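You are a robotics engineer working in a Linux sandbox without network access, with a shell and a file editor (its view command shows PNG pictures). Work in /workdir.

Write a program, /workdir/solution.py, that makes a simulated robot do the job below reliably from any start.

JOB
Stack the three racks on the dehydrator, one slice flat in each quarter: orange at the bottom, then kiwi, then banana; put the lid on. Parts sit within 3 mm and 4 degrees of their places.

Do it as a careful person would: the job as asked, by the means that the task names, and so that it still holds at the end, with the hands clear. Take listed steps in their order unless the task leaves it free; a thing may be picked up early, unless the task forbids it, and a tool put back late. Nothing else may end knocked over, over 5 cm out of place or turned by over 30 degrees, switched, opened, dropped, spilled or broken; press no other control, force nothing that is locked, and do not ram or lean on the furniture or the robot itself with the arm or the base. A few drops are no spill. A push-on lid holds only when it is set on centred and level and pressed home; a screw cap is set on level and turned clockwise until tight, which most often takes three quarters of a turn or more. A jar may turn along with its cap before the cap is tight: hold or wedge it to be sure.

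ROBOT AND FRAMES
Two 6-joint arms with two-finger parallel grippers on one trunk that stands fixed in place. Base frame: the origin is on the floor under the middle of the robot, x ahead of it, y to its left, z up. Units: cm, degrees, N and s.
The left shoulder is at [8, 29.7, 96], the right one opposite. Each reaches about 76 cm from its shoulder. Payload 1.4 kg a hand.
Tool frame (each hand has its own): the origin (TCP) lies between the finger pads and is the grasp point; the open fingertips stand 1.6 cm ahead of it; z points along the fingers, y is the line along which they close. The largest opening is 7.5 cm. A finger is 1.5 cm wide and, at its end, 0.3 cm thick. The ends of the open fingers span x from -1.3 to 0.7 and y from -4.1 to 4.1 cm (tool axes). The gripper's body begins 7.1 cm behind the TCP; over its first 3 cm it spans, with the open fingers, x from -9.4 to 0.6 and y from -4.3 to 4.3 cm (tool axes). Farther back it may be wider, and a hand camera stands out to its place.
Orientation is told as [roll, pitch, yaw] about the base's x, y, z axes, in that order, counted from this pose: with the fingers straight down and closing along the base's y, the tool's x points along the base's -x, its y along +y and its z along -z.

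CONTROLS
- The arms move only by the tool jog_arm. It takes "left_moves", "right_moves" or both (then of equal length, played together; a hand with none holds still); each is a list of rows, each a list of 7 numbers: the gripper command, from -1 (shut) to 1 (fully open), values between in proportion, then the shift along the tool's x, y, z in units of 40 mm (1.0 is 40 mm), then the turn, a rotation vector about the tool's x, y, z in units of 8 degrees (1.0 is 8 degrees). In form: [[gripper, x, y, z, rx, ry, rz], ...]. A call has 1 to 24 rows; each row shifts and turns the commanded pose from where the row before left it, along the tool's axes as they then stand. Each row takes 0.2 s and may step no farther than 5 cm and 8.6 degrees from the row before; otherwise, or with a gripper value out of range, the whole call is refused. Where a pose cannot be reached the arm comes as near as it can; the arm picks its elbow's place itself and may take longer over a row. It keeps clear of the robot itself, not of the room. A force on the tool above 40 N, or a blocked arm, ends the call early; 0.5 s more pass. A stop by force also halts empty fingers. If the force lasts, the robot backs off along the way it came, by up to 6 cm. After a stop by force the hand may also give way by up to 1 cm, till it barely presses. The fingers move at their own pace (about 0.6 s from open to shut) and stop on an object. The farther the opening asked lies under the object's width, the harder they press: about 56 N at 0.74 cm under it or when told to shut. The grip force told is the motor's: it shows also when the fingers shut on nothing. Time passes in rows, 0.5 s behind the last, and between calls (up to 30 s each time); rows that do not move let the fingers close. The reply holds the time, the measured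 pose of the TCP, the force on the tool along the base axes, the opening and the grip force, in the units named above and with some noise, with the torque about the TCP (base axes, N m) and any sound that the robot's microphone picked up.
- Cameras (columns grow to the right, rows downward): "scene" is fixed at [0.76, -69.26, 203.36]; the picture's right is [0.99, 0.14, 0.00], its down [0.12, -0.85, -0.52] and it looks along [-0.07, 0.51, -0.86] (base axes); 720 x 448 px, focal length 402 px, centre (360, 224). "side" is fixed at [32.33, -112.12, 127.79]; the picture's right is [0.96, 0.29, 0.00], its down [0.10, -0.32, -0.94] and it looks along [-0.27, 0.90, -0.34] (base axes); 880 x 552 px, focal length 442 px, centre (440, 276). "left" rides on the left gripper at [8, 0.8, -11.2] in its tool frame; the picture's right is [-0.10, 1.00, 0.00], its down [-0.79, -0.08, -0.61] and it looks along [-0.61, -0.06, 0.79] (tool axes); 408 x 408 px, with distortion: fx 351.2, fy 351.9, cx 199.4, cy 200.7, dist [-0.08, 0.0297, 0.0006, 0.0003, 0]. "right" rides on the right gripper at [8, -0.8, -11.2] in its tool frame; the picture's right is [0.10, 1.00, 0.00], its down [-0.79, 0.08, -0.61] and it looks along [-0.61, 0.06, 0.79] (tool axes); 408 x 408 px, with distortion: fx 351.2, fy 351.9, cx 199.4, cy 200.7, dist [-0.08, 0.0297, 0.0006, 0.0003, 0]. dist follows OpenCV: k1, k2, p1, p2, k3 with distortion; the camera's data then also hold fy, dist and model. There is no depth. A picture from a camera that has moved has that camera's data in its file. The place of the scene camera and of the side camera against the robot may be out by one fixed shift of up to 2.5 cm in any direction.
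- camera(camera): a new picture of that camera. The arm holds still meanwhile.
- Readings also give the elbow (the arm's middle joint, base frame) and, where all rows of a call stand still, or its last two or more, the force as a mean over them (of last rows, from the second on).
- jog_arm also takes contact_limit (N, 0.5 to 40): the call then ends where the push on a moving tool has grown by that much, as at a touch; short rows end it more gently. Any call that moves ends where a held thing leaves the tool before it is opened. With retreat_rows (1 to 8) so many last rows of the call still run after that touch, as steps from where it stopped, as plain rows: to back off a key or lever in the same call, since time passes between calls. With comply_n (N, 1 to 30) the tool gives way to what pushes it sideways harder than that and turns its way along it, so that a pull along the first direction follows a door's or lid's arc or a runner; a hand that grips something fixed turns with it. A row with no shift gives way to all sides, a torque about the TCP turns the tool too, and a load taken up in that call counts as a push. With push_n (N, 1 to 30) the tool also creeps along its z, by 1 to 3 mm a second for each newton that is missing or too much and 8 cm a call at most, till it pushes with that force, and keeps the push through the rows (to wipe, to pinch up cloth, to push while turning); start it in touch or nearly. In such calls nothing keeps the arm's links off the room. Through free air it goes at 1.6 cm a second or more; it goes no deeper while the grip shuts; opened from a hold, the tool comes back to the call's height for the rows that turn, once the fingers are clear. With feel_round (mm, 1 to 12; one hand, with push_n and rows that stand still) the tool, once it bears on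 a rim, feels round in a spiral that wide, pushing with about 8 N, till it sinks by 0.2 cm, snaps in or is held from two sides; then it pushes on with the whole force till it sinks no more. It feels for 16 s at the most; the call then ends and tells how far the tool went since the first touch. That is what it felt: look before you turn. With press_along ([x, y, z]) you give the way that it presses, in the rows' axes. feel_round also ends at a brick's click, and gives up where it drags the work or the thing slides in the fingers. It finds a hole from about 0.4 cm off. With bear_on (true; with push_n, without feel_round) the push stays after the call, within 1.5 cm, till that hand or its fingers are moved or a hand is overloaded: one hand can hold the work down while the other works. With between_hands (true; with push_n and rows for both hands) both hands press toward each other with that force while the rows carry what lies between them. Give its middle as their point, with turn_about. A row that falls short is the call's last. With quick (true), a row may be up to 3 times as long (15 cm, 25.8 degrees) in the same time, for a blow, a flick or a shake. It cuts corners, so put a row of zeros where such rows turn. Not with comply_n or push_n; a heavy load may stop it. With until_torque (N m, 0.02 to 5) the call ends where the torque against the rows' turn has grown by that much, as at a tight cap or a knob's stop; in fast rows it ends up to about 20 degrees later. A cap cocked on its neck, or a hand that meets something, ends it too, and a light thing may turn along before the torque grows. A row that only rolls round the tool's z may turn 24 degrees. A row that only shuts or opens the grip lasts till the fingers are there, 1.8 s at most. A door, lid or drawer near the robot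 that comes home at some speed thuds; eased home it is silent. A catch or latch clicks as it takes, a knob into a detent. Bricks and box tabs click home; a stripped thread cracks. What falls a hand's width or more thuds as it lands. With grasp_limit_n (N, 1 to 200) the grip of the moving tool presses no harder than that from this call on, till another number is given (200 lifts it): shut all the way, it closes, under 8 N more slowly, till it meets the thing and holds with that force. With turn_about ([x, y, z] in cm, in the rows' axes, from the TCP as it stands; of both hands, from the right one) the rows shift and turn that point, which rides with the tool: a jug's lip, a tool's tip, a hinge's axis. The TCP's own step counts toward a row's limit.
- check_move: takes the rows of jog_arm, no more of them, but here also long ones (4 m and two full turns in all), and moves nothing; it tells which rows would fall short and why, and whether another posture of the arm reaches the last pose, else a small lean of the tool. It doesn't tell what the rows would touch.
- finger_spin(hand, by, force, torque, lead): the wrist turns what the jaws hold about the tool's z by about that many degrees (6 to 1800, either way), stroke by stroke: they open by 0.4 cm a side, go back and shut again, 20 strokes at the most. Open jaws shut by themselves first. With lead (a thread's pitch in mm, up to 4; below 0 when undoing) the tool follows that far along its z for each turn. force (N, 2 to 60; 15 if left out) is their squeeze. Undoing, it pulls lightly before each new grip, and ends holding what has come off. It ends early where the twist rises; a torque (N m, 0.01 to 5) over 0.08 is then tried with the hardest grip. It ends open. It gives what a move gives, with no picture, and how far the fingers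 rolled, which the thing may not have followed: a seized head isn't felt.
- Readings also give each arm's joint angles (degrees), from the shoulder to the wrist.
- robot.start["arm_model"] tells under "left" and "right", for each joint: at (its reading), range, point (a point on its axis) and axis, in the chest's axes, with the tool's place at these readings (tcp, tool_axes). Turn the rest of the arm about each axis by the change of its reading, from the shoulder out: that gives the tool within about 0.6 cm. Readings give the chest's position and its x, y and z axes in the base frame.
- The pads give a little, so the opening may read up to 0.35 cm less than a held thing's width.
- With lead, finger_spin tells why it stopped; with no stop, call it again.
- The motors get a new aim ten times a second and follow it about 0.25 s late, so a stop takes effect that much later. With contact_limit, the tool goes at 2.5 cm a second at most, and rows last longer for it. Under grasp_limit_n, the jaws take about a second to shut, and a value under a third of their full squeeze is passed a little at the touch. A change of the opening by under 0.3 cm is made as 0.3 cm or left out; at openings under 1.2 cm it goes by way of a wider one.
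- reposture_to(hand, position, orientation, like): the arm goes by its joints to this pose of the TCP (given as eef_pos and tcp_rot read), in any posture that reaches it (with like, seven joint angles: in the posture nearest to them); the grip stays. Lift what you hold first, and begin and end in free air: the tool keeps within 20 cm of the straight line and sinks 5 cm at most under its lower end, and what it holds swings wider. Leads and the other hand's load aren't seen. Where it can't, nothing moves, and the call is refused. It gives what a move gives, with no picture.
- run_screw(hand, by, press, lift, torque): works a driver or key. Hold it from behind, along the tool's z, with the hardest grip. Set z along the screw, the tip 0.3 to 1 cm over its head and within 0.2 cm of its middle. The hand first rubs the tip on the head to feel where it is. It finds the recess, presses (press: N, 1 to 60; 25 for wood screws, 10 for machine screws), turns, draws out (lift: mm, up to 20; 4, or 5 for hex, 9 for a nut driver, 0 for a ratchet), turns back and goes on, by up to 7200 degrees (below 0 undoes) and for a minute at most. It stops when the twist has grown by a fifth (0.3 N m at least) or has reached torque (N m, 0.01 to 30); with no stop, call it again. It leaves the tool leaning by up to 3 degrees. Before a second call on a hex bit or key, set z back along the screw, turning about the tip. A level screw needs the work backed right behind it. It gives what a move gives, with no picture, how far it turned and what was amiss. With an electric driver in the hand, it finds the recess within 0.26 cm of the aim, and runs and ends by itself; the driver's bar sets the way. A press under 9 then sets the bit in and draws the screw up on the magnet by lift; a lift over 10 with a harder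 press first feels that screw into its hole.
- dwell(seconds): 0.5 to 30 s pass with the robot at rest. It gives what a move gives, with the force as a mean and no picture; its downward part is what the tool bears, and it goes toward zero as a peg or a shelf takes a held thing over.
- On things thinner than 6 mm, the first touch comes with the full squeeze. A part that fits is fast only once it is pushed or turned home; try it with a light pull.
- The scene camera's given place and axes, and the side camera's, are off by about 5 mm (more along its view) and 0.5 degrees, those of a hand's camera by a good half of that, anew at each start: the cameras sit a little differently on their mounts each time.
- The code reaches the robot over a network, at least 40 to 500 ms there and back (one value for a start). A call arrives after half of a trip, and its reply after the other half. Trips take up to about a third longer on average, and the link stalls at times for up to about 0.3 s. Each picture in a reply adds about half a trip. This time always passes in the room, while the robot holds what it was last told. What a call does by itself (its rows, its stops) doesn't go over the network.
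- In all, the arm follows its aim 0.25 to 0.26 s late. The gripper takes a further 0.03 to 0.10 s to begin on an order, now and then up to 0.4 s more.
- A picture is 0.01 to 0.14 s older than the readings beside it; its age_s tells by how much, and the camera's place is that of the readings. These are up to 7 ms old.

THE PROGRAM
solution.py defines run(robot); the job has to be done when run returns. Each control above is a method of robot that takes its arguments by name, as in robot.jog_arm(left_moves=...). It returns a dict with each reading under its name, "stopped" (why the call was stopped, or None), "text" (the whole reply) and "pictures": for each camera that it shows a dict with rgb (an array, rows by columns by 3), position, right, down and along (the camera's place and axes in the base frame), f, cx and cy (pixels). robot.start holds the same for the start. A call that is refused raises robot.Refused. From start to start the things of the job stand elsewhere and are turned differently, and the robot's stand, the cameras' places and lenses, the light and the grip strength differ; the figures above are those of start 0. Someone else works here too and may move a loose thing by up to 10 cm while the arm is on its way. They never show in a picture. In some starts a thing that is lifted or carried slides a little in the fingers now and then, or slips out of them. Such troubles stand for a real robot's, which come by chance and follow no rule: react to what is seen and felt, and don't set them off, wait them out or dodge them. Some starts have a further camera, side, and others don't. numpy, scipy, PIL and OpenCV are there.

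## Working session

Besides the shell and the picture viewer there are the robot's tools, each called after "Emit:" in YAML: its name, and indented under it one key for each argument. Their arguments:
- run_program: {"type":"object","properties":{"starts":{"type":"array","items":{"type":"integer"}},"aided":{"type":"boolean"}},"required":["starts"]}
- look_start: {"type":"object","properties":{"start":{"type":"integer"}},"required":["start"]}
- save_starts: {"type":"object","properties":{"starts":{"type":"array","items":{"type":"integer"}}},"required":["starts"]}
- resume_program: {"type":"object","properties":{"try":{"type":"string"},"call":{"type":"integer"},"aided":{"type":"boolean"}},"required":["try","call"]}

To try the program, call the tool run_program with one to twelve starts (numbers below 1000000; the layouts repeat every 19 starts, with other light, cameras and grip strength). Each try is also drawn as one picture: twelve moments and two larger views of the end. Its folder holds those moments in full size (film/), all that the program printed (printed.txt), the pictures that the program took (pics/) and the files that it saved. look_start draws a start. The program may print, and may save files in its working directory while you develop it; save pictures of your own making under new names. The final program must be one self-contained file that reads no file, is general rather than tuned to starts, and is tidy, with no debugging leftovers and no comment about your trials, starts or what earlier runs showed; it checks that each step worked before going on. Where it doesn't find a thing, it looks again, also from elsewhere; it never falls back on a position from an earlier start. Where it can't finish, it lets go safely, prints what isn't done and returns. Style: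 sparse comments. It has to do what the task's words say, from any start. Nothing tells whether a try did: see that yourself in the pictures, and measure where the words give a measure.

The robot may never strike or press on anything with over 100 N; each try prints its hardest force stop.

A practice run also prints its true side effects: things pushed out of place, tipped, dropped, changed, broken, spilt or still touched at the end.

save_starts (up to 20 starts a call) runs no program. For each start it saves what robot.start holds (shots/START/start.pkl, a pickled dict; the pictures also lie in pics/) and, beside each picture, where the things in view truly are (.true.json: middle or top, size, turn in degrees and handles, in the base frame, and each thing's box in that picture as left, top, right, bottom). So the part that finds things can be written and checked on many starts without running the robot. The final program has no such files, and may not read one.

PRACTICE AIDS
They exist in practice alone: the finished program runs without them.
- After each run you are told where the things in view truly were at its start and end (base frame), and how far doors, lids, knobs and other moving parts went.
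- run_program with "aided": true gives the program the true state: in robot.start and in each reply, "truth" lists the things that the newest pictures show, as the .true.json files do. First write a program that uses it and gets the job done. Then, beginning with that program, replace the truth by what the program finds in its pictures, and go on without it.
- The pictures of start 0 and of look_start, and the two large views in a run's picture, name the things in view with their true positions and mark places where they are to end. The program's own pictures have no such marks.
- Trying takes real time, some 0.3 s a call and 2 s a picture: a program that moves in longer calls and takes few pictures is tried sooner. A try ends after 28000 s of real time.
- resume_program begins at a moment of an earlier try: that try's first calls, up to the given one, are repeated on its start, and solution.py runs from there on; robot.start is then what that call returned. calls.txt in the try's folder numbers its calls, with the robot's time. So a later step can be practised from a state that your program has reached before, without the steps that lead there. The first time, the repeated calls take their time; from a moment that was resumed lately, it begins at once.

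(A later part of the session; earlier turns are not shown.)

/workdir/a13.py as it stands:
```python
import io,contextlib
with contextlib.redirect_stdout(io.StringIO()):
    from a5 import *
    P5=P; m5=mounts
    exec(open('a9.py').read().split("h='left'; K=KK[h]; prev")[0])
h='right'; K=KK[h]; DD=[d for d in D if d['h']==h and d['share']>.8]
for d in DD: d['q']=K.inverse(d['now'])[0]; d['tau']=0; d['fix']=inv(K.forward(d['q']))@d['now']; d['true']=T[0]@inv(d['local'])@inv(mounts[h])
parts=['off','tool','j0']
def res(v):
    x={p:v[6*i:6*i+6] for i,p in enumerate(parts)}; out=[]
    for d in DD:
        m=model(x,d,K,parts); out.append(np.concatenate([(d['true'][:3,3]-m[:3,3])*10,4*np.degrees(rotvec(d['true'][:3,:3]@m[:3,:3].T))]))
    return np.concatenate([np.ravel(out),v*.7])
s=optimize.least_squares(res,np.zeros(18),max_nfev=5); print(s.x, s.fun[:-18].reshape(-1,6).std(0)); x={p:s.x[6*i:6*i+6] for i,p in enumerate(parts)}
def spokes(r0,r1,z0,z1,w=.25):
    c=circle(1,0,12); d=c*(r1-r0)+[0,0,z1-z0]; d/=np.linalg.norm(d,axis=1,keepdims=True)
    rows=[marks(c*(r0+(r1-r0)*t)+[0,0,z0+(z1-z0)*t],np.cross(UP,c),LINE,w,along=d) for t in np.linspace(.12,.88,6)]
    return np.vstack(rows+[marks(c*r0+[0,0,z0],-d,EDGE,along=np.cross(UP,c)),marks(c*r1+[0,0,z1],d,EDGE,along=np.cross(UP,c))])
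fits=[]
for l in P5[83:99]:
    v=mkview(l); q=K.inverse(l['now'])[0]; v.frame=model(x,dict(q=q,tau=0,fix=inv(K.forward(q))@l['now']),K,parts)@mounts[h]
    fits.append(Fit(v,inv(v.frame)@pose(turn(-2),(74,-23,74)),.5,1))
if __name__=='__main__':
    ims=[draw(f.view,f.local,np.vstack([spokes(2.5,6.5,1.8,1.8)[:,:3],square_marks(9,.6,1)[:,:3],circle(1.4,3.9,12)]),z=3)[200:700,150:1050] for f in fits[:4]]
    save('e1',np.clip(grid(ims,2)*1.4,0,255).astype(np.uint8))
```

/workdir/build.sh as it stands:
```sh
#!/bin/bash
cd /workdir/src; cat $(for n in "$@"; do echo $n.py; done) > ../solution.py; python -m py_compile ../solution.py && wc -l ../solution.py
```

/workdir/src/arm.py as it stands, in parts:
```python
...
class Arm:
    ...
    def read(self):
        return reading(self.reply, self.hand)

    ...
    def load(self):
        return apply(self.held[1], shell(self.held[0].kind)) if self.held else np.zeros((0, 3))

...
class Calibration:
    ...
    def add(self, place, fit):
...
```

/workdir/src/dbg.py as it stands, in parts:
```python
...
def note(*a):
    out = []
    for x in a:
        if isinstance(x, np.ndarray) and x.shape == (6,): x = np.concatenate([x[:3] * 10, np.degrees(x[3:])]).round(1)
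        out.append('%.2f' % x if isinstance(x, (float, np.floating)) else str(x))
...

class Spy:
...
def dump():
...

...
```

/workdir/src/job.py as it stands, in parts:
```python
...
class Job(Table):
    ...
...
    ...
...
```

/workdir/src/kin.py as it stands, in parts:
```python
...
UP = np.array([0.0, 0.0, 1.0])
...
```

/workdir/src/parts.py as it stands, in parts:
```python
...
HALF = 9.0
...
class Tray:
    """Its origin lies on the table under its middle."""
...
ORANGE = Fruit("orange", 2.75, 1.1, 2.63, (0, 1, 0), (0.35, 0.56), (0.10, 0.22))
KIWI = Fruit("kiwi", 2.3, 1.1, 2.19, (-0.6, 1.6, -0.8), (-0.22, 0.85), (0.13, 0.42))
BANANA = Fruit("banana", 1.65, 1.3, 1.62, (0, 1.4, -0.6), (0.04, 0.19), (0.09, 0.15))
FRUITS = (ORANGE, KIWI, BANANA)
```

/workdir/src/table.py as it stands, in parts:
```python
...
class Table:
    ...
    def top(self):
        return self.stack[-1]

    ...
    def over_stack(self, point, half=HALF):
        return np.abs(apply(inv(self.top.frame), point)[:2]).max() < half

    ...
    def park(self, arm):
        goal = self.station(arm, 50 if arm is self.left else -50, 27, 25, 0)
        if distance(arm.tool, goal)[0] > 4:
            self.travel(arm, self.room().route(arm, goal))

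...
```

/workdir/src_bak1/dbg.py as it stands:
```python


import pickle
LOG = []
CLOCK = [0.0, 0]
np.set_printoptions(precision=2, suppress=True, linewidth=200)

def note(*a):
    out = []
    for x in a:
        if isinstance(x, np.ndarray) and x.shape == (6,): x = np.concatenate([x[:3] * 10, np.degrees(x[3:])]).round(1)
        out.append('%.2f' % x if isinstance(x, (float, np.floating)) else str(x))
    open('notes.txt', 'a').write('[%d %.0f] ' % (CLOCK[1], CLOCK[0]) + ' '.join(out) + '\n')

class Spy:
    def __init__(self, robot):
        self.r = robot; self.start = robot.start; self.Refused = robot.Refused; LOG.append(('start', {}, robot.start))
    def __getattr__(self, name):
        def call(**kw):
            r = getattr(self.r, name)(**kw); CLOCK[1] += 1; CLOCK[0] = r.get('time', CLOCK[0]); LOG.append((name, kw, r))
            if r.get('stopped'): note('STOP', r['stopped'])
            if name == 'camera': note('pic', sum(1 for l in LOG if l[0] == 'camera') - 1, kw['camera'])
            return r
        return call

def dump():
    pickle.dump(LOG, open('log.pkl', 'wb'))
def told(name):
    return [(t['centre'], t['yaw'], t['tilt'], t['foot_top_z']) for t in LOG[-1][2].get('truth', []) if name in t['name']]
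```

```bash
                raise Trouble(f"the {part.kind.name} is gone from its place")
            arm.opening = opening
            self.go(arm, hover)
        far, angle = distance(planned, part.frame)
        if far > 1.0 or angle > 6:
            raise Trouble(f"the {part.kind.name} lies elsewhere")

    def take(self, arm, part, yaw, lean):
        kind = part.kind
        self.approach(arm, part, backed(grasp_on(kind, part.frame, yaw, lean), 6), kind.width + kind.spare)
        frame = pose(part.frame[:3, :3], [*part.seen[:2, 3], (part.seen[2, 3] + part.centre[2]) / 2])
        goal = grasp_on(kind, frame, yaw, lean)
        note("seen", kind.name, twist_between(part.frame, part.seen), check(part.seen, kind))
        self.reach(arm, backed(goal, 1.8), 0.2)
        self.reach(arm, goal, 0.12, step=0.6)
        note("at grasp", twist_between(arm.tool, goal), "lag", arm.lag, "F", arm.reply[f"{arm.hand}_ft_force"])
        gap = arm.grip(0, kind.squeeze)
        note("grip", gap, arm.reply[f"{arm.hand}_grasp_force"])
        if not -0.6 < gap - kind.width < 0.4:
            arm.grip(kind.width + kind.spare)
            arm.move(backed(goal, 4))
            raise Trouble(f"the fingers missed the {kind.name}")
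        if not isinstance(kind, Fruit) and part.height == kind.origin and tilt(part.frame) < 3:
            self.bays.append(Place(kind, part.frame))
        self.forget(part)
        held = inv(arm.tool) @ frame
        held[:3, 3] -= apply(held, kind.hold * UP)[1] * np.eye(3)[1]
        arm.held = part, held
        if arm.move(shifted(goal, 1.5 * UP), step=0.8):
            raise Trouble(f"the {kind.name} could not be lifted")

    def reach(self, arm, goal, within, step=1.5):
        if arm.move(goal, step=step, rest=1):
            raise Trouble(f"the {arm.hand} arm was stopped")
        arm.settle(goal, within)

    # -- putting down

    def holds(self, arm):
        return arm.gap > arm.held[0].kind.width - 0.7

    def measure_load(self, arm, view):
        """Finds how the part now sits in the fingers."""
        part, held = arm.held
        if not self.holds(arm):
            raise Trouble(f"the {part.kind.name} slipped out")
        guess = arm.tool @ held
        if isinstance(part.kind, Fruit):
            fit = part.kind.measure(view, guess, tilt=4)
        else:
            fit = part.kind.measure(view, guess)
            fit = fit and fit.turned_toward(heading(guess[:3, 0]), part.kind.period)
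        note("load", *((fit.share, fit.count, twist_between(guess, fit.frame)) if fit else ("none",)), check(fit.frame if fit else guess, part.kind))
        if fit and distance(guess, fit.frame)[0] < 2:
            seen = arm.mount @ fit.local
            if isinstance(part.kind, Fruit) and distance(guess, fit.frame)[1] < 4:
                seen[:3, :3] = held[:3, :3]
            arm.held = part, seen

    def put_yaw(self, arm, target):
        room, held = self.room(), inv(arm.held[1])
        yaws = range(0, 360, 5 if isinstance(target.kind, Fruit) else 90)
        worth, yaw = max((merit(room, arm, target.frame @ pose(turn(yaw)) @ held, target.opening, target.hover), yaw) for yaw in yaws)
        if not np.isfinite(worth):
            raise Trouble(f"the {target.kind.name} cannot be put down as it is held")
        return pose(turn(yaw))

    def put(self, arm, target):
        part, spin = arm.held[0], self.put_yaw(arm, target)
        self.go(arm, shifted(target.frame @ spin @ inv(arm.held[1]), target.hover * UP))
        view = arm.look()
        self.measure_load(arm, view)
        frame = target.frame
        if isinstance(part.kind, Fruit):
            if target.support is self.top:
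                view.hide_slice(part.kind, arm.tool @ arm.held[1])
                fit = self.sight(self.top, view, 11)
                note("rack", *((fit.share, fit.count, twist_between(self.top.frame, fit.frame)) if fit else ("none",)))
                if fit:
                    before = self.top.frame
                    self.learn(self.top, fit)
                    if distance(before, self.top.frame)[0] > 1:
                        raise Trouble("the dehydrator stands elsewhere")
                    frame = levelled(self.top.seen @ target.local)
            self.lay(arm, frame @ spin @ inv(arm.held[1]), target)
        else:
            self.seat(arm, frame @ spin @ inv(arm.held[1]), target)
        return part

    def let_go(self, arm, target):
        part, held = arm.held
        part.height, part.sighting = target.place().height, None
        part.put(pose(None, (arm.tool @ held)[:3, 3]) if isinstance(part.kind, Fruit) else arm.tool @ held)
        self.loose.append(part)
        arm.held = None
        arm.grip(target.opening)
        arm.move(shifted(arm.tool, (target.hover + 0.5) * UP), step=1.5, rest=1)

    def lay(self, arm, goal, target):
        arm.settle(shifted(goal, target.hover * UP), 0.3)
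        self.reach(arm, shifted(goal, 0.7 * UP), 0.15)
        self.reach(arm, shifted(goal, 0.12 * UP), 0.1, step=0.4)
        note("at put", twist_between(arm.tool, goal), "F", arm.reply[f"{arm.hand}_ft_force"], told_near(arm.tool @ arm.held[1], target.kind))
        self.let_go(arm, target)

    def seat(self, arm, goal, target):
        self.reach(arm, shifted(goal, 1.4 * UP), 0.12)
        for limit in (6, 12, 18):
            stopped = arm.move(shifted(goal, -0.4 * UP), step=0.25, rest=1, contact_limit=limit)
            note("lower", twist_between(goal, arm.tool), arm.tool[2, 3] - goal[2, 3], "F", arm.reply[f"{arm.hand}_ft_force"])
            if not stopped or arm.tool[2, 3] < goal[2, 3] + 0.15:
                break
        if arm.tool[2, 3] > goal[2, 3] + 1.3 or not self.holds(arm):
            raise Trouble(f"the {target.kind.name} did not go down")
        self.let_go(arm, target)

    def carry(self, move):
        note("MOVE", move.part.kind.name, move.arm.hand, move.merit, "lean", move.lean, move.part.centre, "to", move.target.centre, move.target.exact)
        self.take(move.arm, move.part, move.yaw, move.lean)
        self.put(move.arm, move.target)

    def recover(self):
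        """Frees the hands after a step that failed."""
        for arm in self.arms:
            if arm.held and self.holds(arm):
                part = arm.held[0]
                try:
                    arm.move(shifted(arm.tool, 2 * UP))
                    self.put(arm, Target(part.kind, part, np.eye(4), exact=False))
                except Trouble:
                    if self.holds(arm):
                        arm.move(pose(arm.tool[:3, :3], [*arm.tool[:2, 3], self.height + 1.5]), step=0.5, contact_limit=8)
            if arm.held:
                note("lost", arm.held[0].kind.name, arm.tool[:3, 3])
                self.hints.append((arm.tool @ arm.held[1])[:3, 3])
                arm.held = None
                arm.grip(min(arm.gap + 1.5, Arm.OPEN))
            if self.room().clearance(arm, arm.tool) < 2:
                arm.move(shifted(arm.tool, 3 * UP))

    def persist(self, step, tries):
        """Repeats a step until it says that its work is done."""
        for _ in range(tries):
            try:
                if step():
                    return
            except Trouble as trouble:
                note("TROUBLE", trouble)
                self.recover()
        raise Trouble("too many tries failed")

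    def account_for(self, kind, count):
        """Looks where parts were lost, and then everywhere, until enough of a kind are known."""
        while self.hints and len(self.all(kind)) < count:
            point = self.hints.pop()
            point = np.array([*point[:2], self.top.centre[2] if self.over_stack(point) else self.height + 1])
            for away, turned in ((26, 0), (32, 30), (26, -30)):
                if len(self.all(kind)) < count:
                    arm = self.nearer_arm(point)
                    self.face(arm, point, away, row=10, turned=turned)
                    view = arm.look()
                    if isinstance(kind, Fruit):
                        self.notice_slices(view, point, 18)
                    else:
                        self.gather(kind, [view])
        self.search(kind, count)
        if not self.all(kind):
            raise Trouble(f"no {kind.name} was found")

    # -- the racks and the lid

    def draw_closer(self, part, arm, hook, shift):
        note("PULL", part.centre, shift, tilt(pose(hook[:3, :3] @ FINGERS_DOWN)))
        planned = part.frame.copy()
        self.approach(arm, part, shifted(backed(hook, 3), 2.5 * UP), 1.3)
        hook = shifted(hook, part.centre - planned[:3, 3])
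        self.reach(arm, shifted(hook, 2.2 * UP), 0.3)
        self.reach(arm, hook, 0.3)
        arm.move(shifted(hook, shift), step=0.8, rest=1, contact_limit=20)
        note("pulled", arm.tool[:3, 3] - hook[:3, 3], arm.reply[f"{arm.hand}_ft_force"])
        self.calibration.release(part)
        part.sighting, part.frame = None, shifted(part.frame, (arm.tool[:3, 3] - hook[:3, 3]) * [0.9, 0.9, 0])
        way = shift / np.linalg.norm(shift)
        arm.move(shifted(arm.tool, -0.6 * way), shifted(arm.tool, 3.5 * UP - 0.6 * way), step=1.5)

    def sits(self, part, seat):
        """Whether a part has sunk into its seat all round."""
        rim = apply(inv(seat.local) @ inv(self.top.seen) @ part.seen, circle(HALF, 0, 4))
        note("sits", rim.mean(axis=0), rim[:, 2], told_near(part.frame, part.kind), told_near(self.stack[0].frame, Base))
        return rim[:, 2].max() < 0.42 and np.linalg.norm(rim.mean(axis=0)) < 0.6

    def check_top(self):
        fit = self.inspect(self.top, self.left)
        if not fit:
            raise Trouble(f"the {self.top.kind.name} on top cannot be seen")
        self.learn(self.top, fit)

    def add(self, kind):
        """One step toward the next rack or the lid. True once it sits on the stack."""
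        self.account_for(kind, 1)
        rise = self.SEATS[self.top.kind] + kind.origin - Rack.origin
        seat, planner = Target(kind, self.top, pose(None, rise * UP)), Planner(self)
        parts = sorted(self.all(kind), key=lambda part: apart(self.left.kin.foot, part.centre))
        for part in parts:
            if self.over_stack(part.centre, 14):
                if not self.revisit(part, self.left):
                    return False
                if self.sits(part, seat):
                    self.loose = [place for place in self.loose if not self.over_stack(place.centre)]
                    self.stack.append(part)
                    return True
                parts = [part]
                break
        stops = [Target(kind, bay, pose(None, UP * (kind.origin - bay.height)), exact=False) for bay in self.bays]
        if self.tray and kind is Lid:
            stops.append(Target(kind, self.tray, pose(None, UP * (kind.origin + Tray.floor)), exact=False))
        if self.over_stack(parts[0].centre, 14):
            move = planner.relay(parts[0], stops, [seat]) or planner.move(parts[0], seat)
        else:
            move = best(planner.move(part, seat) for part in parts)
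            if not move and kind is Lid:
                move = planner.relay(parts[0], stops, [seat])
        if move:
            self.carry(move)
            if move.target is not seat:
                self.check_top()
                self.revisit(move.part, self.nearer_arm(move.part.centre))
            return False
        pulls = [(planner.pull(part), part) for part in parts]
        pulls = [(*pull, part) for pull, part in pulls if pull]
        if not pulls:
            raise Trouble(f"the {kind.name} is out of reach")
        _, arm, hook, shift, part = max(pulls, key=lambda entry: entry[0])
        self.draw_closer(part, arm, hook, shift)
        self.revisit(part, arm)
        return False

    # -- the slices

    def tray_stops(self, fruit, part, planner):
        """Free spots on the tray that lie well for both arms."""
        if not self.tray:
            return []
        spans = [np.arange(-half, half, 1.0) for half in self.tray.kind.half - fruit.radius - 1.6]
        spots = np.array([[x, y, Tray.floor + fruit.origin] for x in spans[0] for y in spans[1]])
        points = apply(self.tray.frame, spots)
        cost = sum(np.maximum(np.linalg.norm((points - arm.kin.foot)[:, :2], axis=1) - easy, 0) ** 2
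                   for arm, easy in ((self.left, 45), (self.right, 56)))
        stops = []
        for index in np.argsort(cost):
            if (len(stops) < 4 and all(apart(points[index], stop.centre) > 3 for stop in stops)
                    and all(apart(points[index], other.centre) > fruit.radius + other.kind.radius + 1.5 for other in self.slices())):
                stops.append(Target(fruit, self.tray, pose(None, spots[index]), exact=False))
        return stops

    def fill(self, fruit):
        """One step toward a full top rack. True once each quarter has its slice."""
        quarters = [Target(fruit, self.top, pose(None, quarter + fruit.origin * UP)) for quarter in Rack.quarters]

        def lying_in(quarter):
            return [part for part in self.all(fruit) if np.linalg.norm(part.centre - quarter.centre) < self.tolerance]

        if all(map(lying_in, quarters)):
            self.check_top()
            note("FINAL", *[(part.centre - quarter.centre) * 10 for quarter in quarters for part in self.all(fruit) if apart(part.centre, quarter.centre) < 2])
            if all(map(lying_in, quarters)):
                return True
        self.account_for(fruit, 4)
        planner = Planner(self)
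        empty = [quarter for quarter in quarters if not lying_in(quarter)]
        laid = [part for quarter in quarters for part in lying_in(quarter)]
        parts = [part for part in self.all(fruit) if part not in laid]
        strays = [part for part in parts if self.over_stack(part.centre)]
        if strays:
            self.tolerance += 0.04
            move = best(planner.move(part, quarter) for part in strays for quarter in empty)
        else:
            moves = [[planner.move(part, quarter) for quarter in empty] for part in parts]
            scores = np.array([[move.merit if move else -5 for move in row] for row in moves]).reshape(len(parts), len(empty))
            move = best(moves[i][j] for i, j in zip(*optimize.linear_sum_assignment(-scores)))
        if not move or move.merit < 3:
            relays = [planner.relay(part, self.tray_stops(fruit, part, planner), empty) for part in strays or parts]
            move = best([move, *(relay._replace(merit=relay.merit - 1) for relay in relays if relay)])
        move = move or best(planner.move(part, quarter) for part in laid for quarter in empty)
        if not move:
            raise Trouble(f"no {fruit.name} slice can be brought to its quarter")
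        self.carry(move)
        view = move.arm.look()
        if not self.glimpse(move.part, view):
            note("unseen after put")
            self.revisit(move.part, move.arm)
        note("laid", (move.part.centre - move.target.centre) * 10, "true", true_offset(move.part.frame, fruit))
        return False

    def do(self):
        self.survey()
        for fruit in FRUITS:
            self.check_top()
            self.persist(lambda: self.add(Rack), 10)
            self.tolerance = 0.3
            self.persist(lambda: self.fill(fruit), 20)
        self.persist(lambda: self.add(Lid), 10)
E
cat > src/dbg.py <<'E'


import pickle, traceback
LOG, MEAS, THINGS = [], [], []
CLOCK = [0.0, 0, 0]
np.set_printoptions(precision=2, suppress=True, linewidth=200)

def note(*a):
    out = []
    for x in a:
        if isinstance(x, np.ndarray) and x.shape == (6,): x = np.concatenate([x[:3] * 10, np.degrees(x[3:])]).round(1)
        out.append('%.2f' % x if isinstance(x, (float, np.floating)) else str(x))
    open('notes.txt', 'a').write('[%d %.0f p%d] ' % (CLOCK[1], CLOCK[0], CLOCK[2] - 1) + ' '.join(out) + '\n')

class Spy:
    def __init__(self, robot):
        self.r = robot; self.start = robot.start; self.Refused = robot.Refused; LOG.append(('start', {}, robot.start))
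    def __getattr__(self, name):
        def call(**kw):
            r = getattr(self.r, name)(**kw); CLOCK[1] += 1; CLOCK[0] = r.get('time', CLOCK[0]); LOG.append((name, kw, r))
            if r.get('stopped') and 'as much as was asked' not in r['stopped']: note('STOP', r['stopped'])
            sound = [l for l in r.get('text', '').split('\n') if 'sound' in l or 'hear' in l or 'microphone' in l]
            if sound: note('SOUND', *sound)
            if name == 'camera': CLOCK[2] += 1
            return r
        return call

def dump():
    pickle.dump(LOG, open('log.pkl', 'wb')); pickle.dump(MEAS, open('meas.pkl', 'wb'))

def truth_near(frame, kind):
    name = 'base' if kind is Base else 'lid' if kind is Lid else kind.name
    ts = [t for t in LOG[-1][2].get('truth', []) if name in t['name']]
    return min(ts, key=lambda t: np.linalg.norm(np.array(t['centre']) - frame[:3, 3]), default=None)

def told_near(frame, kind):
    t = truth_near(frame, kind)
    return t and (t['centre'], t['yaw'], t['tilt'], t['foot_top_z'])

def check(frame, kind):
    t = truth_near(frame, kind)
    return t and 'err%s t%d' % (((frame[:3, 3] - [*t['centre'][:2], (t['foot_top_z'][0] + t['foot_top_z'][1] - t['size'][2]) / 2 + kind.origin]) * 10).round(), t['tilt'])

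def true_offset(frame, kind):
    t, r = truth_near(frame, kind), truth_near(frame, Rack)
    return t and r and ((turn(-r['yaw']) @ (np.array(t['centre']) - r['centre']))[:2], t['tilt'], round(t['foot_top_z'][0] - r['foot_top_z'][0], 1))

def spy_measure(owner, kind_of):
    inner = owner.__dict__['measure']; inner = getattr(inner, '__func__', inner)
    def measure(self, view, guess, *a, **k):
        fit = inner(self, view, guess, *a, **k)
        MEAS.append(dict(kind=self.name, pic=CLOCK[2] - 1, frame=view.frame, guess=guess, free=np.packbits(view.free), cast=getattr(view, 'arm').cast, kw=k, sig=float(view.gray[:9, :9].sum()),
                         fit=fit and (fit.frame, fit.share, fit.count, getattr(fit, 'lead', None))))
        return fit
    owner.measure = measure if owner is Fruit else classmethod(measure)
for _k in (Rack, Lid, Fruit): spy_measure(_k, None)

def run(robot):
    robot = Spy(robot)
    try:
        job = Job(robot)
        try:
            job.do(); note('DONE')
        except Trouble as t:
            note('GAVE UP', t); print('gave up', t)
        for arm in job.arms: job.park(arm)
    except Exception:
        note(traceback.format_exc()); print(traceback.format_exc()[-600:])
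    finally:
        dump()
E
cat > mk.sh <<'E'
#!/bin/bash
cd /workdir; ./build.sh kin see models parts find arm room table plan job dbg "$@"
E
chmod +x mk.sh; ./mk.sh; python -m pyflakes solution.py 2>/dev/null | head
```

```text
1878 ../solution.py
```

Emit:
run_program:
  starts: [2,11]
  aided: true

```text
start 2: the program ran to its end; ended at 164 s after 76 calls; force stops 0; side effects: none; picture: runs/008_start2/film.png
truly, at the start (base frame, cm): dehydrator base middle [38.4, 40.6, 78.2], turned -48.0 degrees; drying rack middle [21.3, 57.2, 76.0], turned -62.0 degrees; orange slice middle [50.5, 27.2, 75.0], turned 122.0 degrees; orange slice middle [54.4, 20.9, 75.0], turned 172.0 degrees; orange slice middle [58.3, 14.6, 75.0], turned -138.0 degrees; orange slice middle [62.1, 8.3, 75.0], turned -88.0 degrees; drying rack middle [40.4, 68.1, 76.0], turned 39.0 degrees; kiwi slice middle [44.6, 23.5, 75.0], turned 122.0 degrees; kiwi slice middle [48.4, 17.2, 75.0], turned 172.0 degrees; kiwi slice middle [52.3, 10.9, 75.0], turned -138.0 degrees; kiwi slice middle [56.2, 4.6, 75.0], turned -88.0 degrees; drying rack middle [10.2, 79.5, 76.0], turned 106.0 degrees; banana slice middle [39.4, 20.4, 75.1], turned 122.0 degrees; banana slice middle [43.3, 14.1, 75.1], turned 172.0 degrees; banana slice middle [47.2, 7.8, 75.1], turned -138.0 degrees; banana slice middle [51.1, 1.5, 75.1], turned -88.0 degrees
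truly, at the end (base frame, cm): dehydrator base middle [38.4, 40.6, 78.2], turned -48.0 degrees; drying rack middle [38.5, 40.6, 83.8], turned -138.0 degrees; orange slice middle [50.5, 27.2, 75.0], turned 122.0 degrees; orange slice middle [54.4, 20.9, 75.0], turned 172.0 degrees; orange slice middle [58.3, 14.6, 75.0], turned -138.0 degrees; orange slice middle [62.1, 8.3, 75.0], turned -88.0 degrees; drying rack middle [40.4, 68.1, 76.0], turned 39.0 degrees; kiwi slice middle [44.6, 23.5, 75.0], turned 122.0 degrees; kiwi slice middle [48.4, 17.2, 75.0], turned 172.0 degrees; kiwi slice middle [52.3, 10.9, 75.0], turned -138.0 degrees; kiwi slice middle [56.2, 4.6, 75.0], turned -88.0 degrees; drying rack middle [10.2, 79.5, 76.0], turned 106.0 degrees; banana slice middle [39.4, 20.4, 75.1], turned 122.0 degrees; banana slice middle [43.3, 14.1, 75.1], turned 172.0 degrees; banana slice middle [47.2, 7.8, 75.1], turned -138.0 degrees; banana slice middle [51.1, 1.5, 75.1], turned -88.0 degrees
ice_slices(view, part.centre, 12)
    ~~~~~~~~~~~~~~~~~~^^^^^^^^^^^^^^^^^^^^^^^
  File "solution.py", line 1335, in notice_slices
    for fit, height in self.slices_in(fruit, view, centre, half):
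                       ~~~~~~~~~~~~~~^^^^^^^^^^^^^^^^^^^^^^^^^^^
  File "solution.py", line 1316, in slices_in
    floors = [Tray.floor] + [self.top.height] * (self.top.kind is Rack and self.over_stack(centre, HALF + half))
                            ~~~~~~~~~~~~~~~~~~^~~~~~~~~~~~~~~~~~~~~~~~~~~~~~~~~~~~~~~~~~~~~~~~~~~~~~~~~~~~~~~~~~
TypeError: can't multiply sequence by non-int of type 'numpy.bool'

start 11: the program ran to its end; ended at 174 s after 74 calls; force stops 0; side effects: none; picture: runs/008_start11/film.png
truly, at the start (base frame, cm): dehydrator base middle [35.7, 37.0, 78.2], turned -103.0 degrees; drying rack middle [35.6, 61.0, 76.0], turned -93.0 degrees; orange slice middle [39.1, 20.3, 75.0], turned 83.0 degrees; orange slice middle [38.2, 12.9, 75.0], turned 133.0 degrees; orange slice middle [37.3, 5.6, 75.0], turned -177.0 degrees; orange slice middle [36.4, -1.8, 75.0], turned -127.0 degrees; drying rack middle [59.7, 62.8, 76.0], turned -81.0 degrees; kiwi slice middle [32.1, 21.1, 75.0], turned 83.0 degrees; kiwi slice middle [31.2, 13.8, 75.0], turned 133.0 degrees; kiwi slice middle [30.3, 6.4, 75.0], turned -177.0 degrees; kiwi slice middle [29.4, -0.9, 75.0], turned -127.0 degrees; drying rack middle [39.6, 82.0, 76.0], turned -4.0 degrees; banana slice middle [24.5, 20.7, 75.1], turned -177.0 degrees; banana slice middle [25.3, 14.5, 75.1], turned 133.0 degrees; banana slice middle [24.4, 7.2, 75.1], turned -177.0 degrees; banana slice middle [23.5, -0.2, 75.1], turned -127.0 degrees
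truly, at the end (base frame, cm): dehydrator base middle [35.7, 37.0, 78.2], turned -103.0 degrees; drying rack middle [35.7, 36.9, 83.8], turned -103.0 degrees; orange slice middle [39.1, 20.3, 75.0], turned 83.0 degrees; orange slice middle [38.2, 12.9, 75.0], turned 133.0 degrees; orange slice middle [37.3, 5.6, 75.0], turned -177.0 degrees; orange slice middle [36.4, -1.8, 75.0], turned -127.0 degrees; drying rack middle [59.7, 62.8, 76.0], turned -81.0 degrees; kiwi slice middle [32.1, 21.1, 75.0], turned 83.0 degrees; kiwi slice middle [31.2, 13.8, 75.0], turned 133.0 degrees; kiwi slice middle [30.3, 6.4, 75.0], turned -177.0 degrees; kiwi slice middle [29.4, -0.9, 75.0], turned -127.0 degrees; drying rack middle [39.6, 82.0, 76.0], turned -4.0 degrees; banana slice middle [24.5, 20.7, 75.1], turned -177.0 degrees; banana slice middle [25.3, 14.5, 75.1], turned 133.0 degrees; banana slice middle [24.4, 7.2, 75.1], turned -177.0 degrees; banana slice middle [23.5, -0.2, 75.1], turned -127.0 degrees
ice_slices(view, part.centre, 12)
    ~~~~~~~~~~~~~~~~~~^^^^^^^^^^^^^^^^^^^^^^^
  File "solution.py", line 1335, in notice_slices
    for fit, height in self.slices_in(fruit, view, centre, half):
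                       ~~~~~~~~~~~~~~^^^^^^^^^^^^^^^^^^^^^^^^^^^
  File "solution.py", line 1316, in slices_in
    floors = [Tray.floor] + [self.top.height] * (self.top.kind is Rack and self.over_stack(centre, HALF + half))
                            ~~~~~~~~~~~~~~~~~~^~~~~~~~~~~~~~~~~~~~~~~~~~~~~~~~~~~~~~~~~~~~~~~~~~~~~~~~~~~~~~~~~~
TypeError: can't multiply sequence by non-int of type 'numpy.bool'
```

```bash
cd /workdir && python - <<'E'
p='src/table.py'; s=open(p).read()
s=s.replace("floors = [Tray.floor] + [self.top.height] * (self.top.kind is Rack and self.over_stack(centre, HALF + half))\n        for floor in floors:",
"in_rack = self.top.kind is Rack and self.over_stack(centre, HALF + half)\n        for floor in (Tray.floor, self.top.height) if in_rack else (Tray.floor,):")
open(p,'w').write(s)
p='src/dbg.py'; s=open(p).read()
old=s[s.index("def run(robot):"):]
new='''import io
NAMES = dict(Base=Base, Rack=Rack, Lid=Lid, Tray=Tray, Place=Place, Arm=Arm, Calibration=Calibration, Kinematics=Kinematics, Job=Job, ORANGE=ORANGE, KIWI=KIWI, BANANA=BANANA)
class Saver(pickle.Pickler):
    def persistent_id(self, o):
        if isinstance(o, Spy): return 'robot'
        return next((k for k, v in NAMES.items() if v is o), None)
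class Loader(pickle.Unpickler):
    def persistent_load(self, k): return NAMES[k]
def checkpoint(job):
    shots, job.shots = job.shots, {a: [] for a in job.arms}
    Saver(open('ck%d.pkl' % CLOCK[1], 'wb')).dump(job); job.shots = shots; note('ck')
_persist = Job.persist
def persist(self, step, *a, **k):
    def both(): checkpoint(self); return step()
    return _persist(self, both, *a, **k)
Job.persist = persist
RESUME, EXP = None, None

def run(robot):
    robot = NAMES['robot'] = Spy(robot)
    try:
        job = Loader(open(RESUME, 'rb')).load() if RESUME else Job(robot)
        try:
            if EXP: EXP(job)
            elif RESUME:
                CLOCK[1] = int(RESUME.split('ck')[-1][:-4]); job.tolerance = 0.3
                for level, fruit in enumerate(FRUITS, 1):
                    if len(job.stack) == level: job.persist(lambda: job.add(Rack), 10)
                    if len(job.stack) == level + 1: job.persist(lambda: job.fill(fruit), 20)
                job.persist(lambda: job.add(Lid), 10)
            else: job.do()
            note('DONE')
        except Trouble as t:
            note('GAVE UP', t); print('gave up', t)
        for arm in job.arms: job.park(arm)
    except Exception:
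        note(traceback.format_exc()); print(traceback.format_exc()[-300:])
    finally:
        dump()
'''
s=s.replace(old,new); open(p,'w').write(s)
E
./mk.sh; grep -v -e ' base ' -e mount runs/008_start2/notes.txt | head -30 | cut -c1-220
```

```text
1904 ../solution.py
[30 45 p13] found rack 0.55 1.00 460 [39.12 68.5  74.1 ] 1.13
[30 45 p13] found rack 0.50 1.00 345 [ 8.68 79.97 74.63] 1.46
[30 45 p13] found rack 0.64 1.00 714 [19.69 57.53 74.28] 1.16
[53 87 p23] found lid 0.65 1.00 53 [76.47 21.86 75.57] 0.33
[53 87 p23] tray [49.62 14.61 73.87] 31.61 (22.552566528320312, 31.46222686767578)
[56 123 p24] MOVE rack left 7.68 lean 12 [19.8  57.33 74.33] to [36.96 40.75 82.13] True
[58 129 p25] moved rack [-38.   42.1   1.5   0.6  -0.1   0.3]
[58 129 p25] TROUBLE the rack lies elsewhere
[58 129 p25] MOVE rack left 7.78 lean 12 [14.51 59.08 74.46] to [36.96 40.74 82.26] True
[60 134 p26] seen rack [ 1.   1.2  0.6  0.3 -0.1  0. ] err[-15.  -1.   2.] t0
[63 138 p26] at grasp [-1.1  0.   0.4  0.  -0.2  0.1] lag [-0.9  0.   0.6 -0.1 -0.1  0.1] F [0.0, -1.1, 1.0]
[64 141 p26] grip 2.52 26.60
[67 147 p27] load 0.95 560 [-0.9 -0.6 -0.1  0.2 -0.   0. ] err[-16.   0.   1.] t1
[70 152 p27] lower [ 1.7 -0.5 -0.9  0.1  0.6  0. ] 0.05 F [0.0, 0.0, 2.0]
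[74 156 p28] sits [ 0.04 -0.   -0.08] [-0.26  0.21  0.11 -0.36] ([38.5, 40.6, 83.8], -138.0, 0, [81.8, 85.8]) ([38.4, 40.6, 78.2], -48.0, 0, [74.0, 82.5])
[74 156 p28] MOVE orange left 6.41 lean 0 [49.11 27.06 75.75] to [30.55 40.78 83.45] True
[76 164 p29] Traceback (most recent call last):
  File "solution.py", line 1871, in run
    job.do(); note('DONE')
    ~~~~~~^^
  File "solution.py", line 1807, in do
    self.persist(lambda: self.fill(fruit), 20)
    ~~~~~~~~~~~~^^^^^^^^^^^^^^^^^^^^^^^^^^^^^^
  File "solution.py", line 1651, in persist
    if step():
       ~~~~^^
  File "solution.py", line 1807, in <lambda>
    self.persist(lambda: self.fill(fruit), 20)
                         ~~~~~~~~~^^^^^^^
  File "solution.py", line 1793, in fill
```

Emit:
run_program:
  starts: [2]
  aided: true

```text
start 2: the program ran to its end; ended at 971 s after 609 calls; force stops 0; side effects: none; picture: runs/009_start2/film.png
truly, at the start (base frame, cm): dehydrator base middle [38.4, 40.6, 78.2], turned -48.0 degrees; drying rack middle [21.3, 57.2, 76.0], turned -62.0 degrees; orange slice middle [50.5, 27.2, 75.0], turned 122.0 degrees; orange slice middle [54.4, 20.9, 75.0], turned 172.0 degrees; orange slice middle [58.3, 14.6, 75.0], turned -138.0 degrees; orange slice middle [62.1, 8.3, 75.0], turned -88.0 degrees; drying rack middle [40.4, 68.1, 76.0], turned 39.0 degrees; kiwi slice middle [44.6, 23.5, 75.0], turned 122.0 degrees; kiwi slice middle [48.4, 17.2, 75.0], turned 172.0 degrees; kiwi slice middle [52.3, 10.9, 75.0], turned -138.0 degrees; kiwi slice middle [56.2, 4.6, 75.0], turned -88.0 degrees; drying rack middle [10.2, 79.5, 76.0], turned 106.0 degrees; banana slice middle [39.4, 20.4, 75.1], turned 122.0 degrees; banana slice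 middle [43.3, 14.1, 75.1], turned 172.0 degrees; banana slice middle [47.2, 7.8, 75.1], turned -138.0 degrees; banana slice middle [51.1, 1.5, 75.1], turned -88.0 degrees
truly, at the end (base frame, cm): dehydrator base middle [38.4, 40.6, 78.2], turned -48.0 degrees; drying rack middle [38.5, 40.5, 83.8], turned -138.0 degrees; orange slice middle [31.9, 41.0, 82.7], turned 119.0 degrees; orange slice middle [37.3, 34.6, 82.7], turned 157.0 degrees; orange slice middle [43.7, 40.4, 82.7], turned -135.0 degrees; orange slice middle [38.6, 46.2, 82.7], turned 16.0 degrees; drying rack middle [40.4, 68.1, 76.0], turned 39.0 degrees; kiwi slice middle [32.1, 40.9, 86.0], turned 133.0 degrees; kiwi slice middle [48.5, 17.2, 75.0], turned 172.0 degrees; kiwi slice middle [43.6, 40.2, 86.0], turned -86.0 degrees; kiwi slice middle [56.6, 5.0, 75.0], turned -87.0 degrees; drying rack middle [38.4, 40.5, 87.1], turned 42.0 degrees; banana slice middle [39.5, 20.4, 75.1], turned 122.0 degrees; banana slice middle [43.4, 14.1, 75.1], turned 172.0 degrees; banana slice middle [47.3, 7.8, 75.1], turned -138.0 degrees; banana slice middle [51.1, 1.5, 75.1], turned -88.0 degrees
gave up too many tries failed
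```

```bash
cd /workdir && grep -v -e ' base ' -e mount -e ' ck$' runs/009_start2/notes.txt | sed -n 5,110p | cut -c1-200
```

```text
[53 87 p23] tray [49.47 14.64 74.17] 31.94 (22.532432556152344, 31.37953758239746)
[56 123 p24] MOVE rack left 7.68 lean 12 [19.8  57.28 74.65] to [36.86 40.77 82.45] True
[58 128 p25] seen rack [ 0.5  1.1  0.4  0.4 -0.2  0.1] err[-16.  -1.   7.] t0
[60 132 p25] at grasp [ 0.6  0.6  0.6 -0.2 -0.3 -0.1] lag [0. 0. 0. 0. 0. 0.] F [0.2, 0.6, -0.3]
[61 134 p25] grip 2.50 26.10
[64 140 p26] load 0.71 411 [ 0.8  0.3 -1.3  0.1 -0.5 -0.4] err[-15.   1.   6.] t0
[67 145 p26] lower [-0.   0.   0.9  0.1 -0.  -0. ] -0.09 F [1.0, -0.8, 3.1]
[71 150 p27] sits [-0.03  0.02  0.06] [-0.1   0.16  0.21 -0.04] ([38.5, 40.6, 83.8], -138.0, 0, [81.8, 85.8]) ([38.4, 40.6, 78.2], -48.0, 0, [74.0, 82.5])
[71 150 p27] MOVE orange left 6.20 lean 0 [49.23 27.3  76.19] to [30.61 41.03 83.89] True
[73 156 p28] seen orange [ 0.   0.  -4.7  0.1  0.2  0. ] err[-12.   1.   1.] t0
[76 161 p28] at grasp [-0.8  0.5  0.  -0.  -0.   0.2] lag [-0.9  0.6  1.4 -0.2 -0.1  0.2] F [2.1, -0.6, 4.4]
[77 163 p28] grip 5.23 4.90
[80 169 p29] load 1.00 30 [ 2.8 -1.1 -5.   0.3 -2.7  0. ] err[-10.   1.  -0.] t0
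[80 169 p29] rack 0.94 371 [-0.   0.5  0.5 -0.1  0.2 -0.1]
[85 175 p29] at put [ 0.1 -0.6  0.9 -0.1  0.  -0.1] F [0.2, 0.8, 0.0] ([31.7, 41.1, 83.6], 129.0, 0, [83.0, 84.1])
[88 178 p30] laid [-4.09  0.5   0.  ] true (array([ 4.86, -4.91]), 0, 0.4)
[88 178 p30] MOVE orange left 4.37 lean 0 [30.21 41.11 83.86] to [30.62 41.06 83.86] True
[90 182 p31] seen orange [ 0.   0.  -3.5  0.   0.1  0. ] err[-14.   1.   2.] t0
[93 187 p31] at grasp [-1.1  0.7  0.3 -0.1 -0.4 -0.1] lag [-0.8  0.5  0.7 -0.1 -0.1 -0.1] F [-1.3, 0.3, 1.5]
[94 189 p31] grip 5.23 4.60
[97 192 p32] load 1.00 29 [ 3.3 -0.5 -5.   0.3 -2.3  0. ] err[-10.  -0.  -1.] t0
[97 192 p32] rack 0.96 380 [ 1.2 -0.7  0.2 -0.   0.1 -0.2]
[104 201 p32] at put [ 1.1 -0.8  1.8  0.1  0.3 -0.1] F [-0.8, 0.2, -0.1] ([31.9, 40.9, 83.6], 126.0, 0, [83.0, 84.2])
[107 203 p33] laid [2.06 2.96 0.  ] true (array([ 4.28, -4.66]), 0, 0.4)
[107 203 p33] MOVE orange left 5.05 lean 0 [30.86 41.31 83.81] to [30.66 41.01 83.81] True
[109 208 p34] seen orange [ 0.   0.  -4.1  0.   0.2  0. ] err[-15.   2.   1.] t0
[112 213 p34] at grasp [ 0.1 -0.7  0.3  0.1  0.3  0.3] lag [-0.7  0.3  1.4 -0.  -0.3  0.1] F [0.2, 0.1, 1.5]
[113 215 p34] grip 5.11 7.90
[116 219 p35] load 1.00 30 [ 4.2 -0.6 -8.3  0.4 -6.1  0. ] err[-10.  -0.  -3.] t2
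[116 219 p35] rack 0.95 388 [ 0.3 -0.4  0.3 -0.   0.1 -0.1]
[122 226 p35] at put [-0.9  0.2  1.1 -0.  -0.5  0.2] F [0.8, -0.7, 0.4] ([31.7, 40.9, 83.8], 121.0, 4, [82.9, 84.6])
[125 229 p36] laid [-4.51 -1.42  0.  ] true (array([ 4.85, -4.77]), 0, 0.4)
[125 229 p36] MOVE orange left 4.67 lean 0 [30.22 40.85 83.8 ] to [30.67 40.99 83.8 ] True
[127 233 p37] seen orange [ 0.   0.  -4.2  0.  -0.   0. ] err[-14.   1.   1.] t0
[130 238 p37] at grasp [ 0.7  0.1  0.1 -0.1 -0.2 -0. ] lag [-0.5  0.1  1.6  0.1 -0.3 -0. ] F [-0.1, -0.3, 1.7]
[131 240 p37] grip 5.23 3.50
[134 243 p38] load 1.00 30 [ 1.8 -0.4 -4.4  0.2 -2.   0. ] err[-10.   0.  -1.] t0
[134 243 p38] rack 0.89 357 [ 1.6  0.8 -1.2  0.1 -0.2 -0.2]
[138 248 p38] at put [-0.2  0.3  0.5 -0.2 -0.2 -0.3] F [-0.1, 0.5, 1.0] ([31.9, 40.9, 83.3], 119.0, 0, [82.7, 83.8])
[141 251 p39] laid [-0.57 -0.3   0.  ] true (array([ 4.57, -4.79]), 0, 0.4)
[141 251 p39] MOVE orange left 5.96 lean 28 [57.1  15.02 76.02] to [37.07 46.93 83.72] True
[143 261 p40] seen orange [ 0.   0.  -3.3  0.2 -0.5 -0. ] err[-10.   4.   1.] t0
[147 266 p40] at grasp [-0.3 -0.2 -0.8 -0.1  0.1 -0. ] lag [ 0.9 -0.7  1.3  0.1 -0.2  0.6] F [-1.9, 0.2, 1.9]
[148 269 p40] grip 5.23 5.20
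[152 277 p41] load 1.00 29 [ 4.8 -0.6 -3.   0.5 -1.3  0. ] err[-14.  10.  -1.] t1
[152 277 p41] rack 0.95 214 [ 2.9  0.7 -1.3  0.5  0.9  0.4]
[158 284 p41] at put [ 1.3 -0.5  1.1 -0.  -0.  -0. ] F [0.4, -0.7, -0.3] ([38.6, 45.7, 83.4], -51.0, 0, [82.8, 84.0])
[161 287 p42] laid [ 0.35 -5.07  0.  ] true (array([-3.55, -3.8 ]), 0, 0.4)
[161 287 p42] MOVE orange left 5.63 lean 28 [37.22 46.32 83.72] to [43.06 40.34 83.72] True
[163 291 p43] seen orange [ 0.   0.  -2.6  0.1  0.5  0. ] err[-14.   6.   2.] t0
[166 296 p43] at grasp [ 0.3  0.4  0.4  0.1 -0.1  0. ] lag [ 1.2 -1.1  1.   0.1 -0.1  0.3] F [-0.7, -0.2, 0.6]
[167 299 p43] grip 5.06 19.40
[170 304 p44] load 1.00 28 [ 0.9  6.2 -3.2  1.3  0.   0. ] err[-5. -1. -0.] t0
[170 304 p44] rack 0.98 240 [ 0.  -0.4  0.   0.4 -0.5 -0.1]
[175 311 p44] at put [ 0.7  0.   2.  -0.3 -0.1 -0.2] F [-0.3, 0.3, -0.2] ([43.5, 40.4, 83.5], -144.0, 0, [83.0, 84.1])
[178 314 p45] laid [-5.1   1.18  0.  ] true (array([-3.65,  3.42]), 0, 0.4)
[178 314 p45] MOVE orange left 5.75 lean 28 [42.57 40.4  83.57] to [43.08 40.28 83.57] True
[180 318 p46] seen orange [ 0.   0.  -2.7 -0.1 -0.3 -0. ] err[-9.  2. -0.] t0
[183 323 p46] at grasp [ 0.7 -1.1 -0.3 -0.   0.1  0.2] lag [-1.4  1.   0.5 -0.2 -0.3 -0.1] F [0.2, -0.1, 0.9]
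[184 325 p46] grip 5.14 5.80
[187 328 p47] load 1.00 29 [ 4.  -0.9 -2.5 -0.  -1.   0. ] err[-5. -1. -2.] t0
[187 328 p47] rack 0.97 237 [ 0.7  0.6  0.2  0.4 -0.4 -0.1]
[192 334 p47] at put [ 0.4  0.4  0.4 -0.1  0.  -0.1] F [-1.0, -1.1, 0.0] ([43.7, 40.3, 83.3], -147.0, 0, [82.8, 83.9])
[195 338 p48] laid [-2.65  1.89  0.  ] true (array([-3.66,  3.7 ]), 0, 0.4)
[195 338 p48] MOVE orange left 5.76 lean 12 [53.52 21.25 75.82] to [36.55 34.44 83.52] True
[197 344 p49] seen orange [ 0.   0.  -3.9  0.1  0.   0. ] err[-10.   2.  -2.] t0
[200 349 p49] at grasp [ 0.2 -0.1  0.2  0.2 -0.3  0.1] lag [ 0.   0.1  2.4 -0.3 -0.2  0. ] F [-1.7, -0.5, 0.7]
[201 351 p49] grip 5.38 2.20
[204 357 p50] load 1.00 29 [ 6.5  0.5 -6.9  0.4 -2.4  0. ] err[-6. -1. -5.] t0
[204 357 p50] rack 0.90 227 [ 1.1  1.8 -0.9  1.1  0.2  0.3]
[209 363 p50] at put [-0.2  0.1  1.  -0.  -0.2 -0.1] F [-0.5, -0.2, -0.2] ([37.4, 34.6, 83.4], 157.0, 0, [82.8, 83.9])
[212 366 p51] laid [-3.41  2.15  0.  ] true (array([4.91, 3.66]), 0, 0.4)
[212 366 p51] MOVE orange left 5.64 lean 28 [42.55 40.39 83.53] to [43.   40.17 83.53] True
[214 370 p52] seen orange [ 0.   0.  -2.8 -0.3 -0.3  0. ] err[-9. -0. -1.] t0
[217 375 p52] at grasp [ 0.6  0.4  0.6 -0.2 -0.3  0.1] lag [-1.1  0.3  1.3 -0.2 -0.3  0.1] F [-1.1, -0.7, 0.3]
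[218 378 p52] grip 5.14 5.10
[221 381 p53] load 1.00 28 [ 3.6 -0.7 -2.5 -0.3 -0.9  0. ] err[-6. -0. -2.] t1
[221 381 p53] rack 0.97 205 [-0.7  1.4  0.3  0.5 -0.4  0.2]
[228 389 p53] at put [ 0.7  0.4  0.4 -0.2  0.  -0.2] F [-1.1, 0.3, -0.1] ([43.7, 40.5, 83.3], -150.0, 0, [82.8, 83.9])
[231 392 p54] laid [-2.95  3.34  0.  ] true (array([-3.8 ,  3.55]), 0, 0.4)
[231 392 p54] MOVE orange left 4.41 lean 32 [61.23  8.3  75.8 ] to [37.16 46.71 83.5 ] True
[233 399 p55] seen orange [ 0.   0.  -1.6 -0.2 -0.5 -0. ] err[-8. -1.  0.] t0
[237 404 p55] at grasp [-0.1 -0.4 -0.  -0.1  0.1  0.2] lag [ 3.   0.1  3.2 -0.4  0.3  0.2] F [-1.5, 1.1, 2.4]
[238 406 p55] grip 5.26 4.50
[242 415 p56] load 1.00 29 [ 4.9 -2.2 -2.1 -0.  -1.4  0. ] err[-13.  10.  -2.] t1
[242 415 p56] rack 0.92 167 [ 1.9  1.8  0.7 -0.3  1.2  1.1]
[247 421 p56] at put [1.  0.3 1.3 0.3 0.1 0.3] F [0.0, -0.6, 0.0] ([38.8, 45.6, 83.4], 20.0, 1, [82.8, 84.0])
[250 424 p57] laid [ 1.57 -5.07  0.  ] true (array([-3.57, -3.51]), 0, 0.4)
[252 428 p58] FINAL [-1.16  0.69  0.  ] [  3.43 -11.04   0.  ] [-4.59  0.05  0.  ] [-4.38  2.35  0.  ]
[252 428 p58] MOVE orange left 3.82 lean 28 [37.48 45.62 83.58] to [37.14 46.72 83.58] True
[254 433 p59] seen orange [ 0.   0.  -2.6  0.   0.3  0. ] err[-15.   5.   0.] t0
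[257 438 p59] at grasp [-0.4 -0.1  0.4  0.2 -0.1  0.2] lag [ 1.8 -0.5  0.4  0.  -0.1  0.3] F [0.4, -0.3, 0.3]
[258 440 p59] grip 5.35 2.10
[261 444 p60] load 1.00 31 [ 0.3  4.  -1.7  0.4  0.3  0. ] err[-15.   9.  -0.] t0
[261 444 p60] rack 0.95 181 [-2.2  1.4  0.9  0.3 -0.7 -0.4]
[266 450 p60] at put [ 0.5  0.6  0.9 -0.1 -0.1 -0.1] F [-1.5, 0.4, -0.3] ([38.6, 46.2, 83.2], 16.0, 0, [82.6, 83.7])
[269 453 p61] laid [ 0.31 -0.93  0.  ] true (array([-3.82, -4.09]), 0, 0.4)
[269 453 p61] MOVE orange left 4.77 lean 28 [42.08 41.06 83.78] to [42.65 40.43 83.78] True
[271 458 p62] seen orange [ 0.   0.  -3.  -0.3 -0.3 -0. ] err[-13.   2.   2.] t0
[274 464 p62] at grasp [ 0.3 -0.5  0.8 -0.3 -0.2 -0.1] lag [-1.5 -0.2  1.1 -0.2 -0.2  0. ] F [-1.1, -0.2, -0.4]
[275 466 p62] grip 5.11 8.30
[278 469 p63] load 1.00 28 [ 5.4 -1.8 -2.9 -0.4 -1.2  0. ] err[-8.  0. -0.] t0
[278 469 p63] rack 0.84 167 [2.5 0.1 0.9 0.4 1.  0.6]
[281 473 p63] at put [ 0.1 -0.6  1.4 -0.2 -0.   0.3] F [-1.1, 0.0, -0.7] ([43.6, 40.3, 83.4], -142.0, 0, [82.9, 84.0])
[284 476 p64] laid [-5.    0.38  0.  ] true (array([-3.66,  3.56]), 0, 0.4)
[286 479 p65] FINAL [-2.1  2.5  0. ] [ 0.48 -2.    0.  ] [-5.14  2.16  0.  ] [-7.05  2.18  0.  ]
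```

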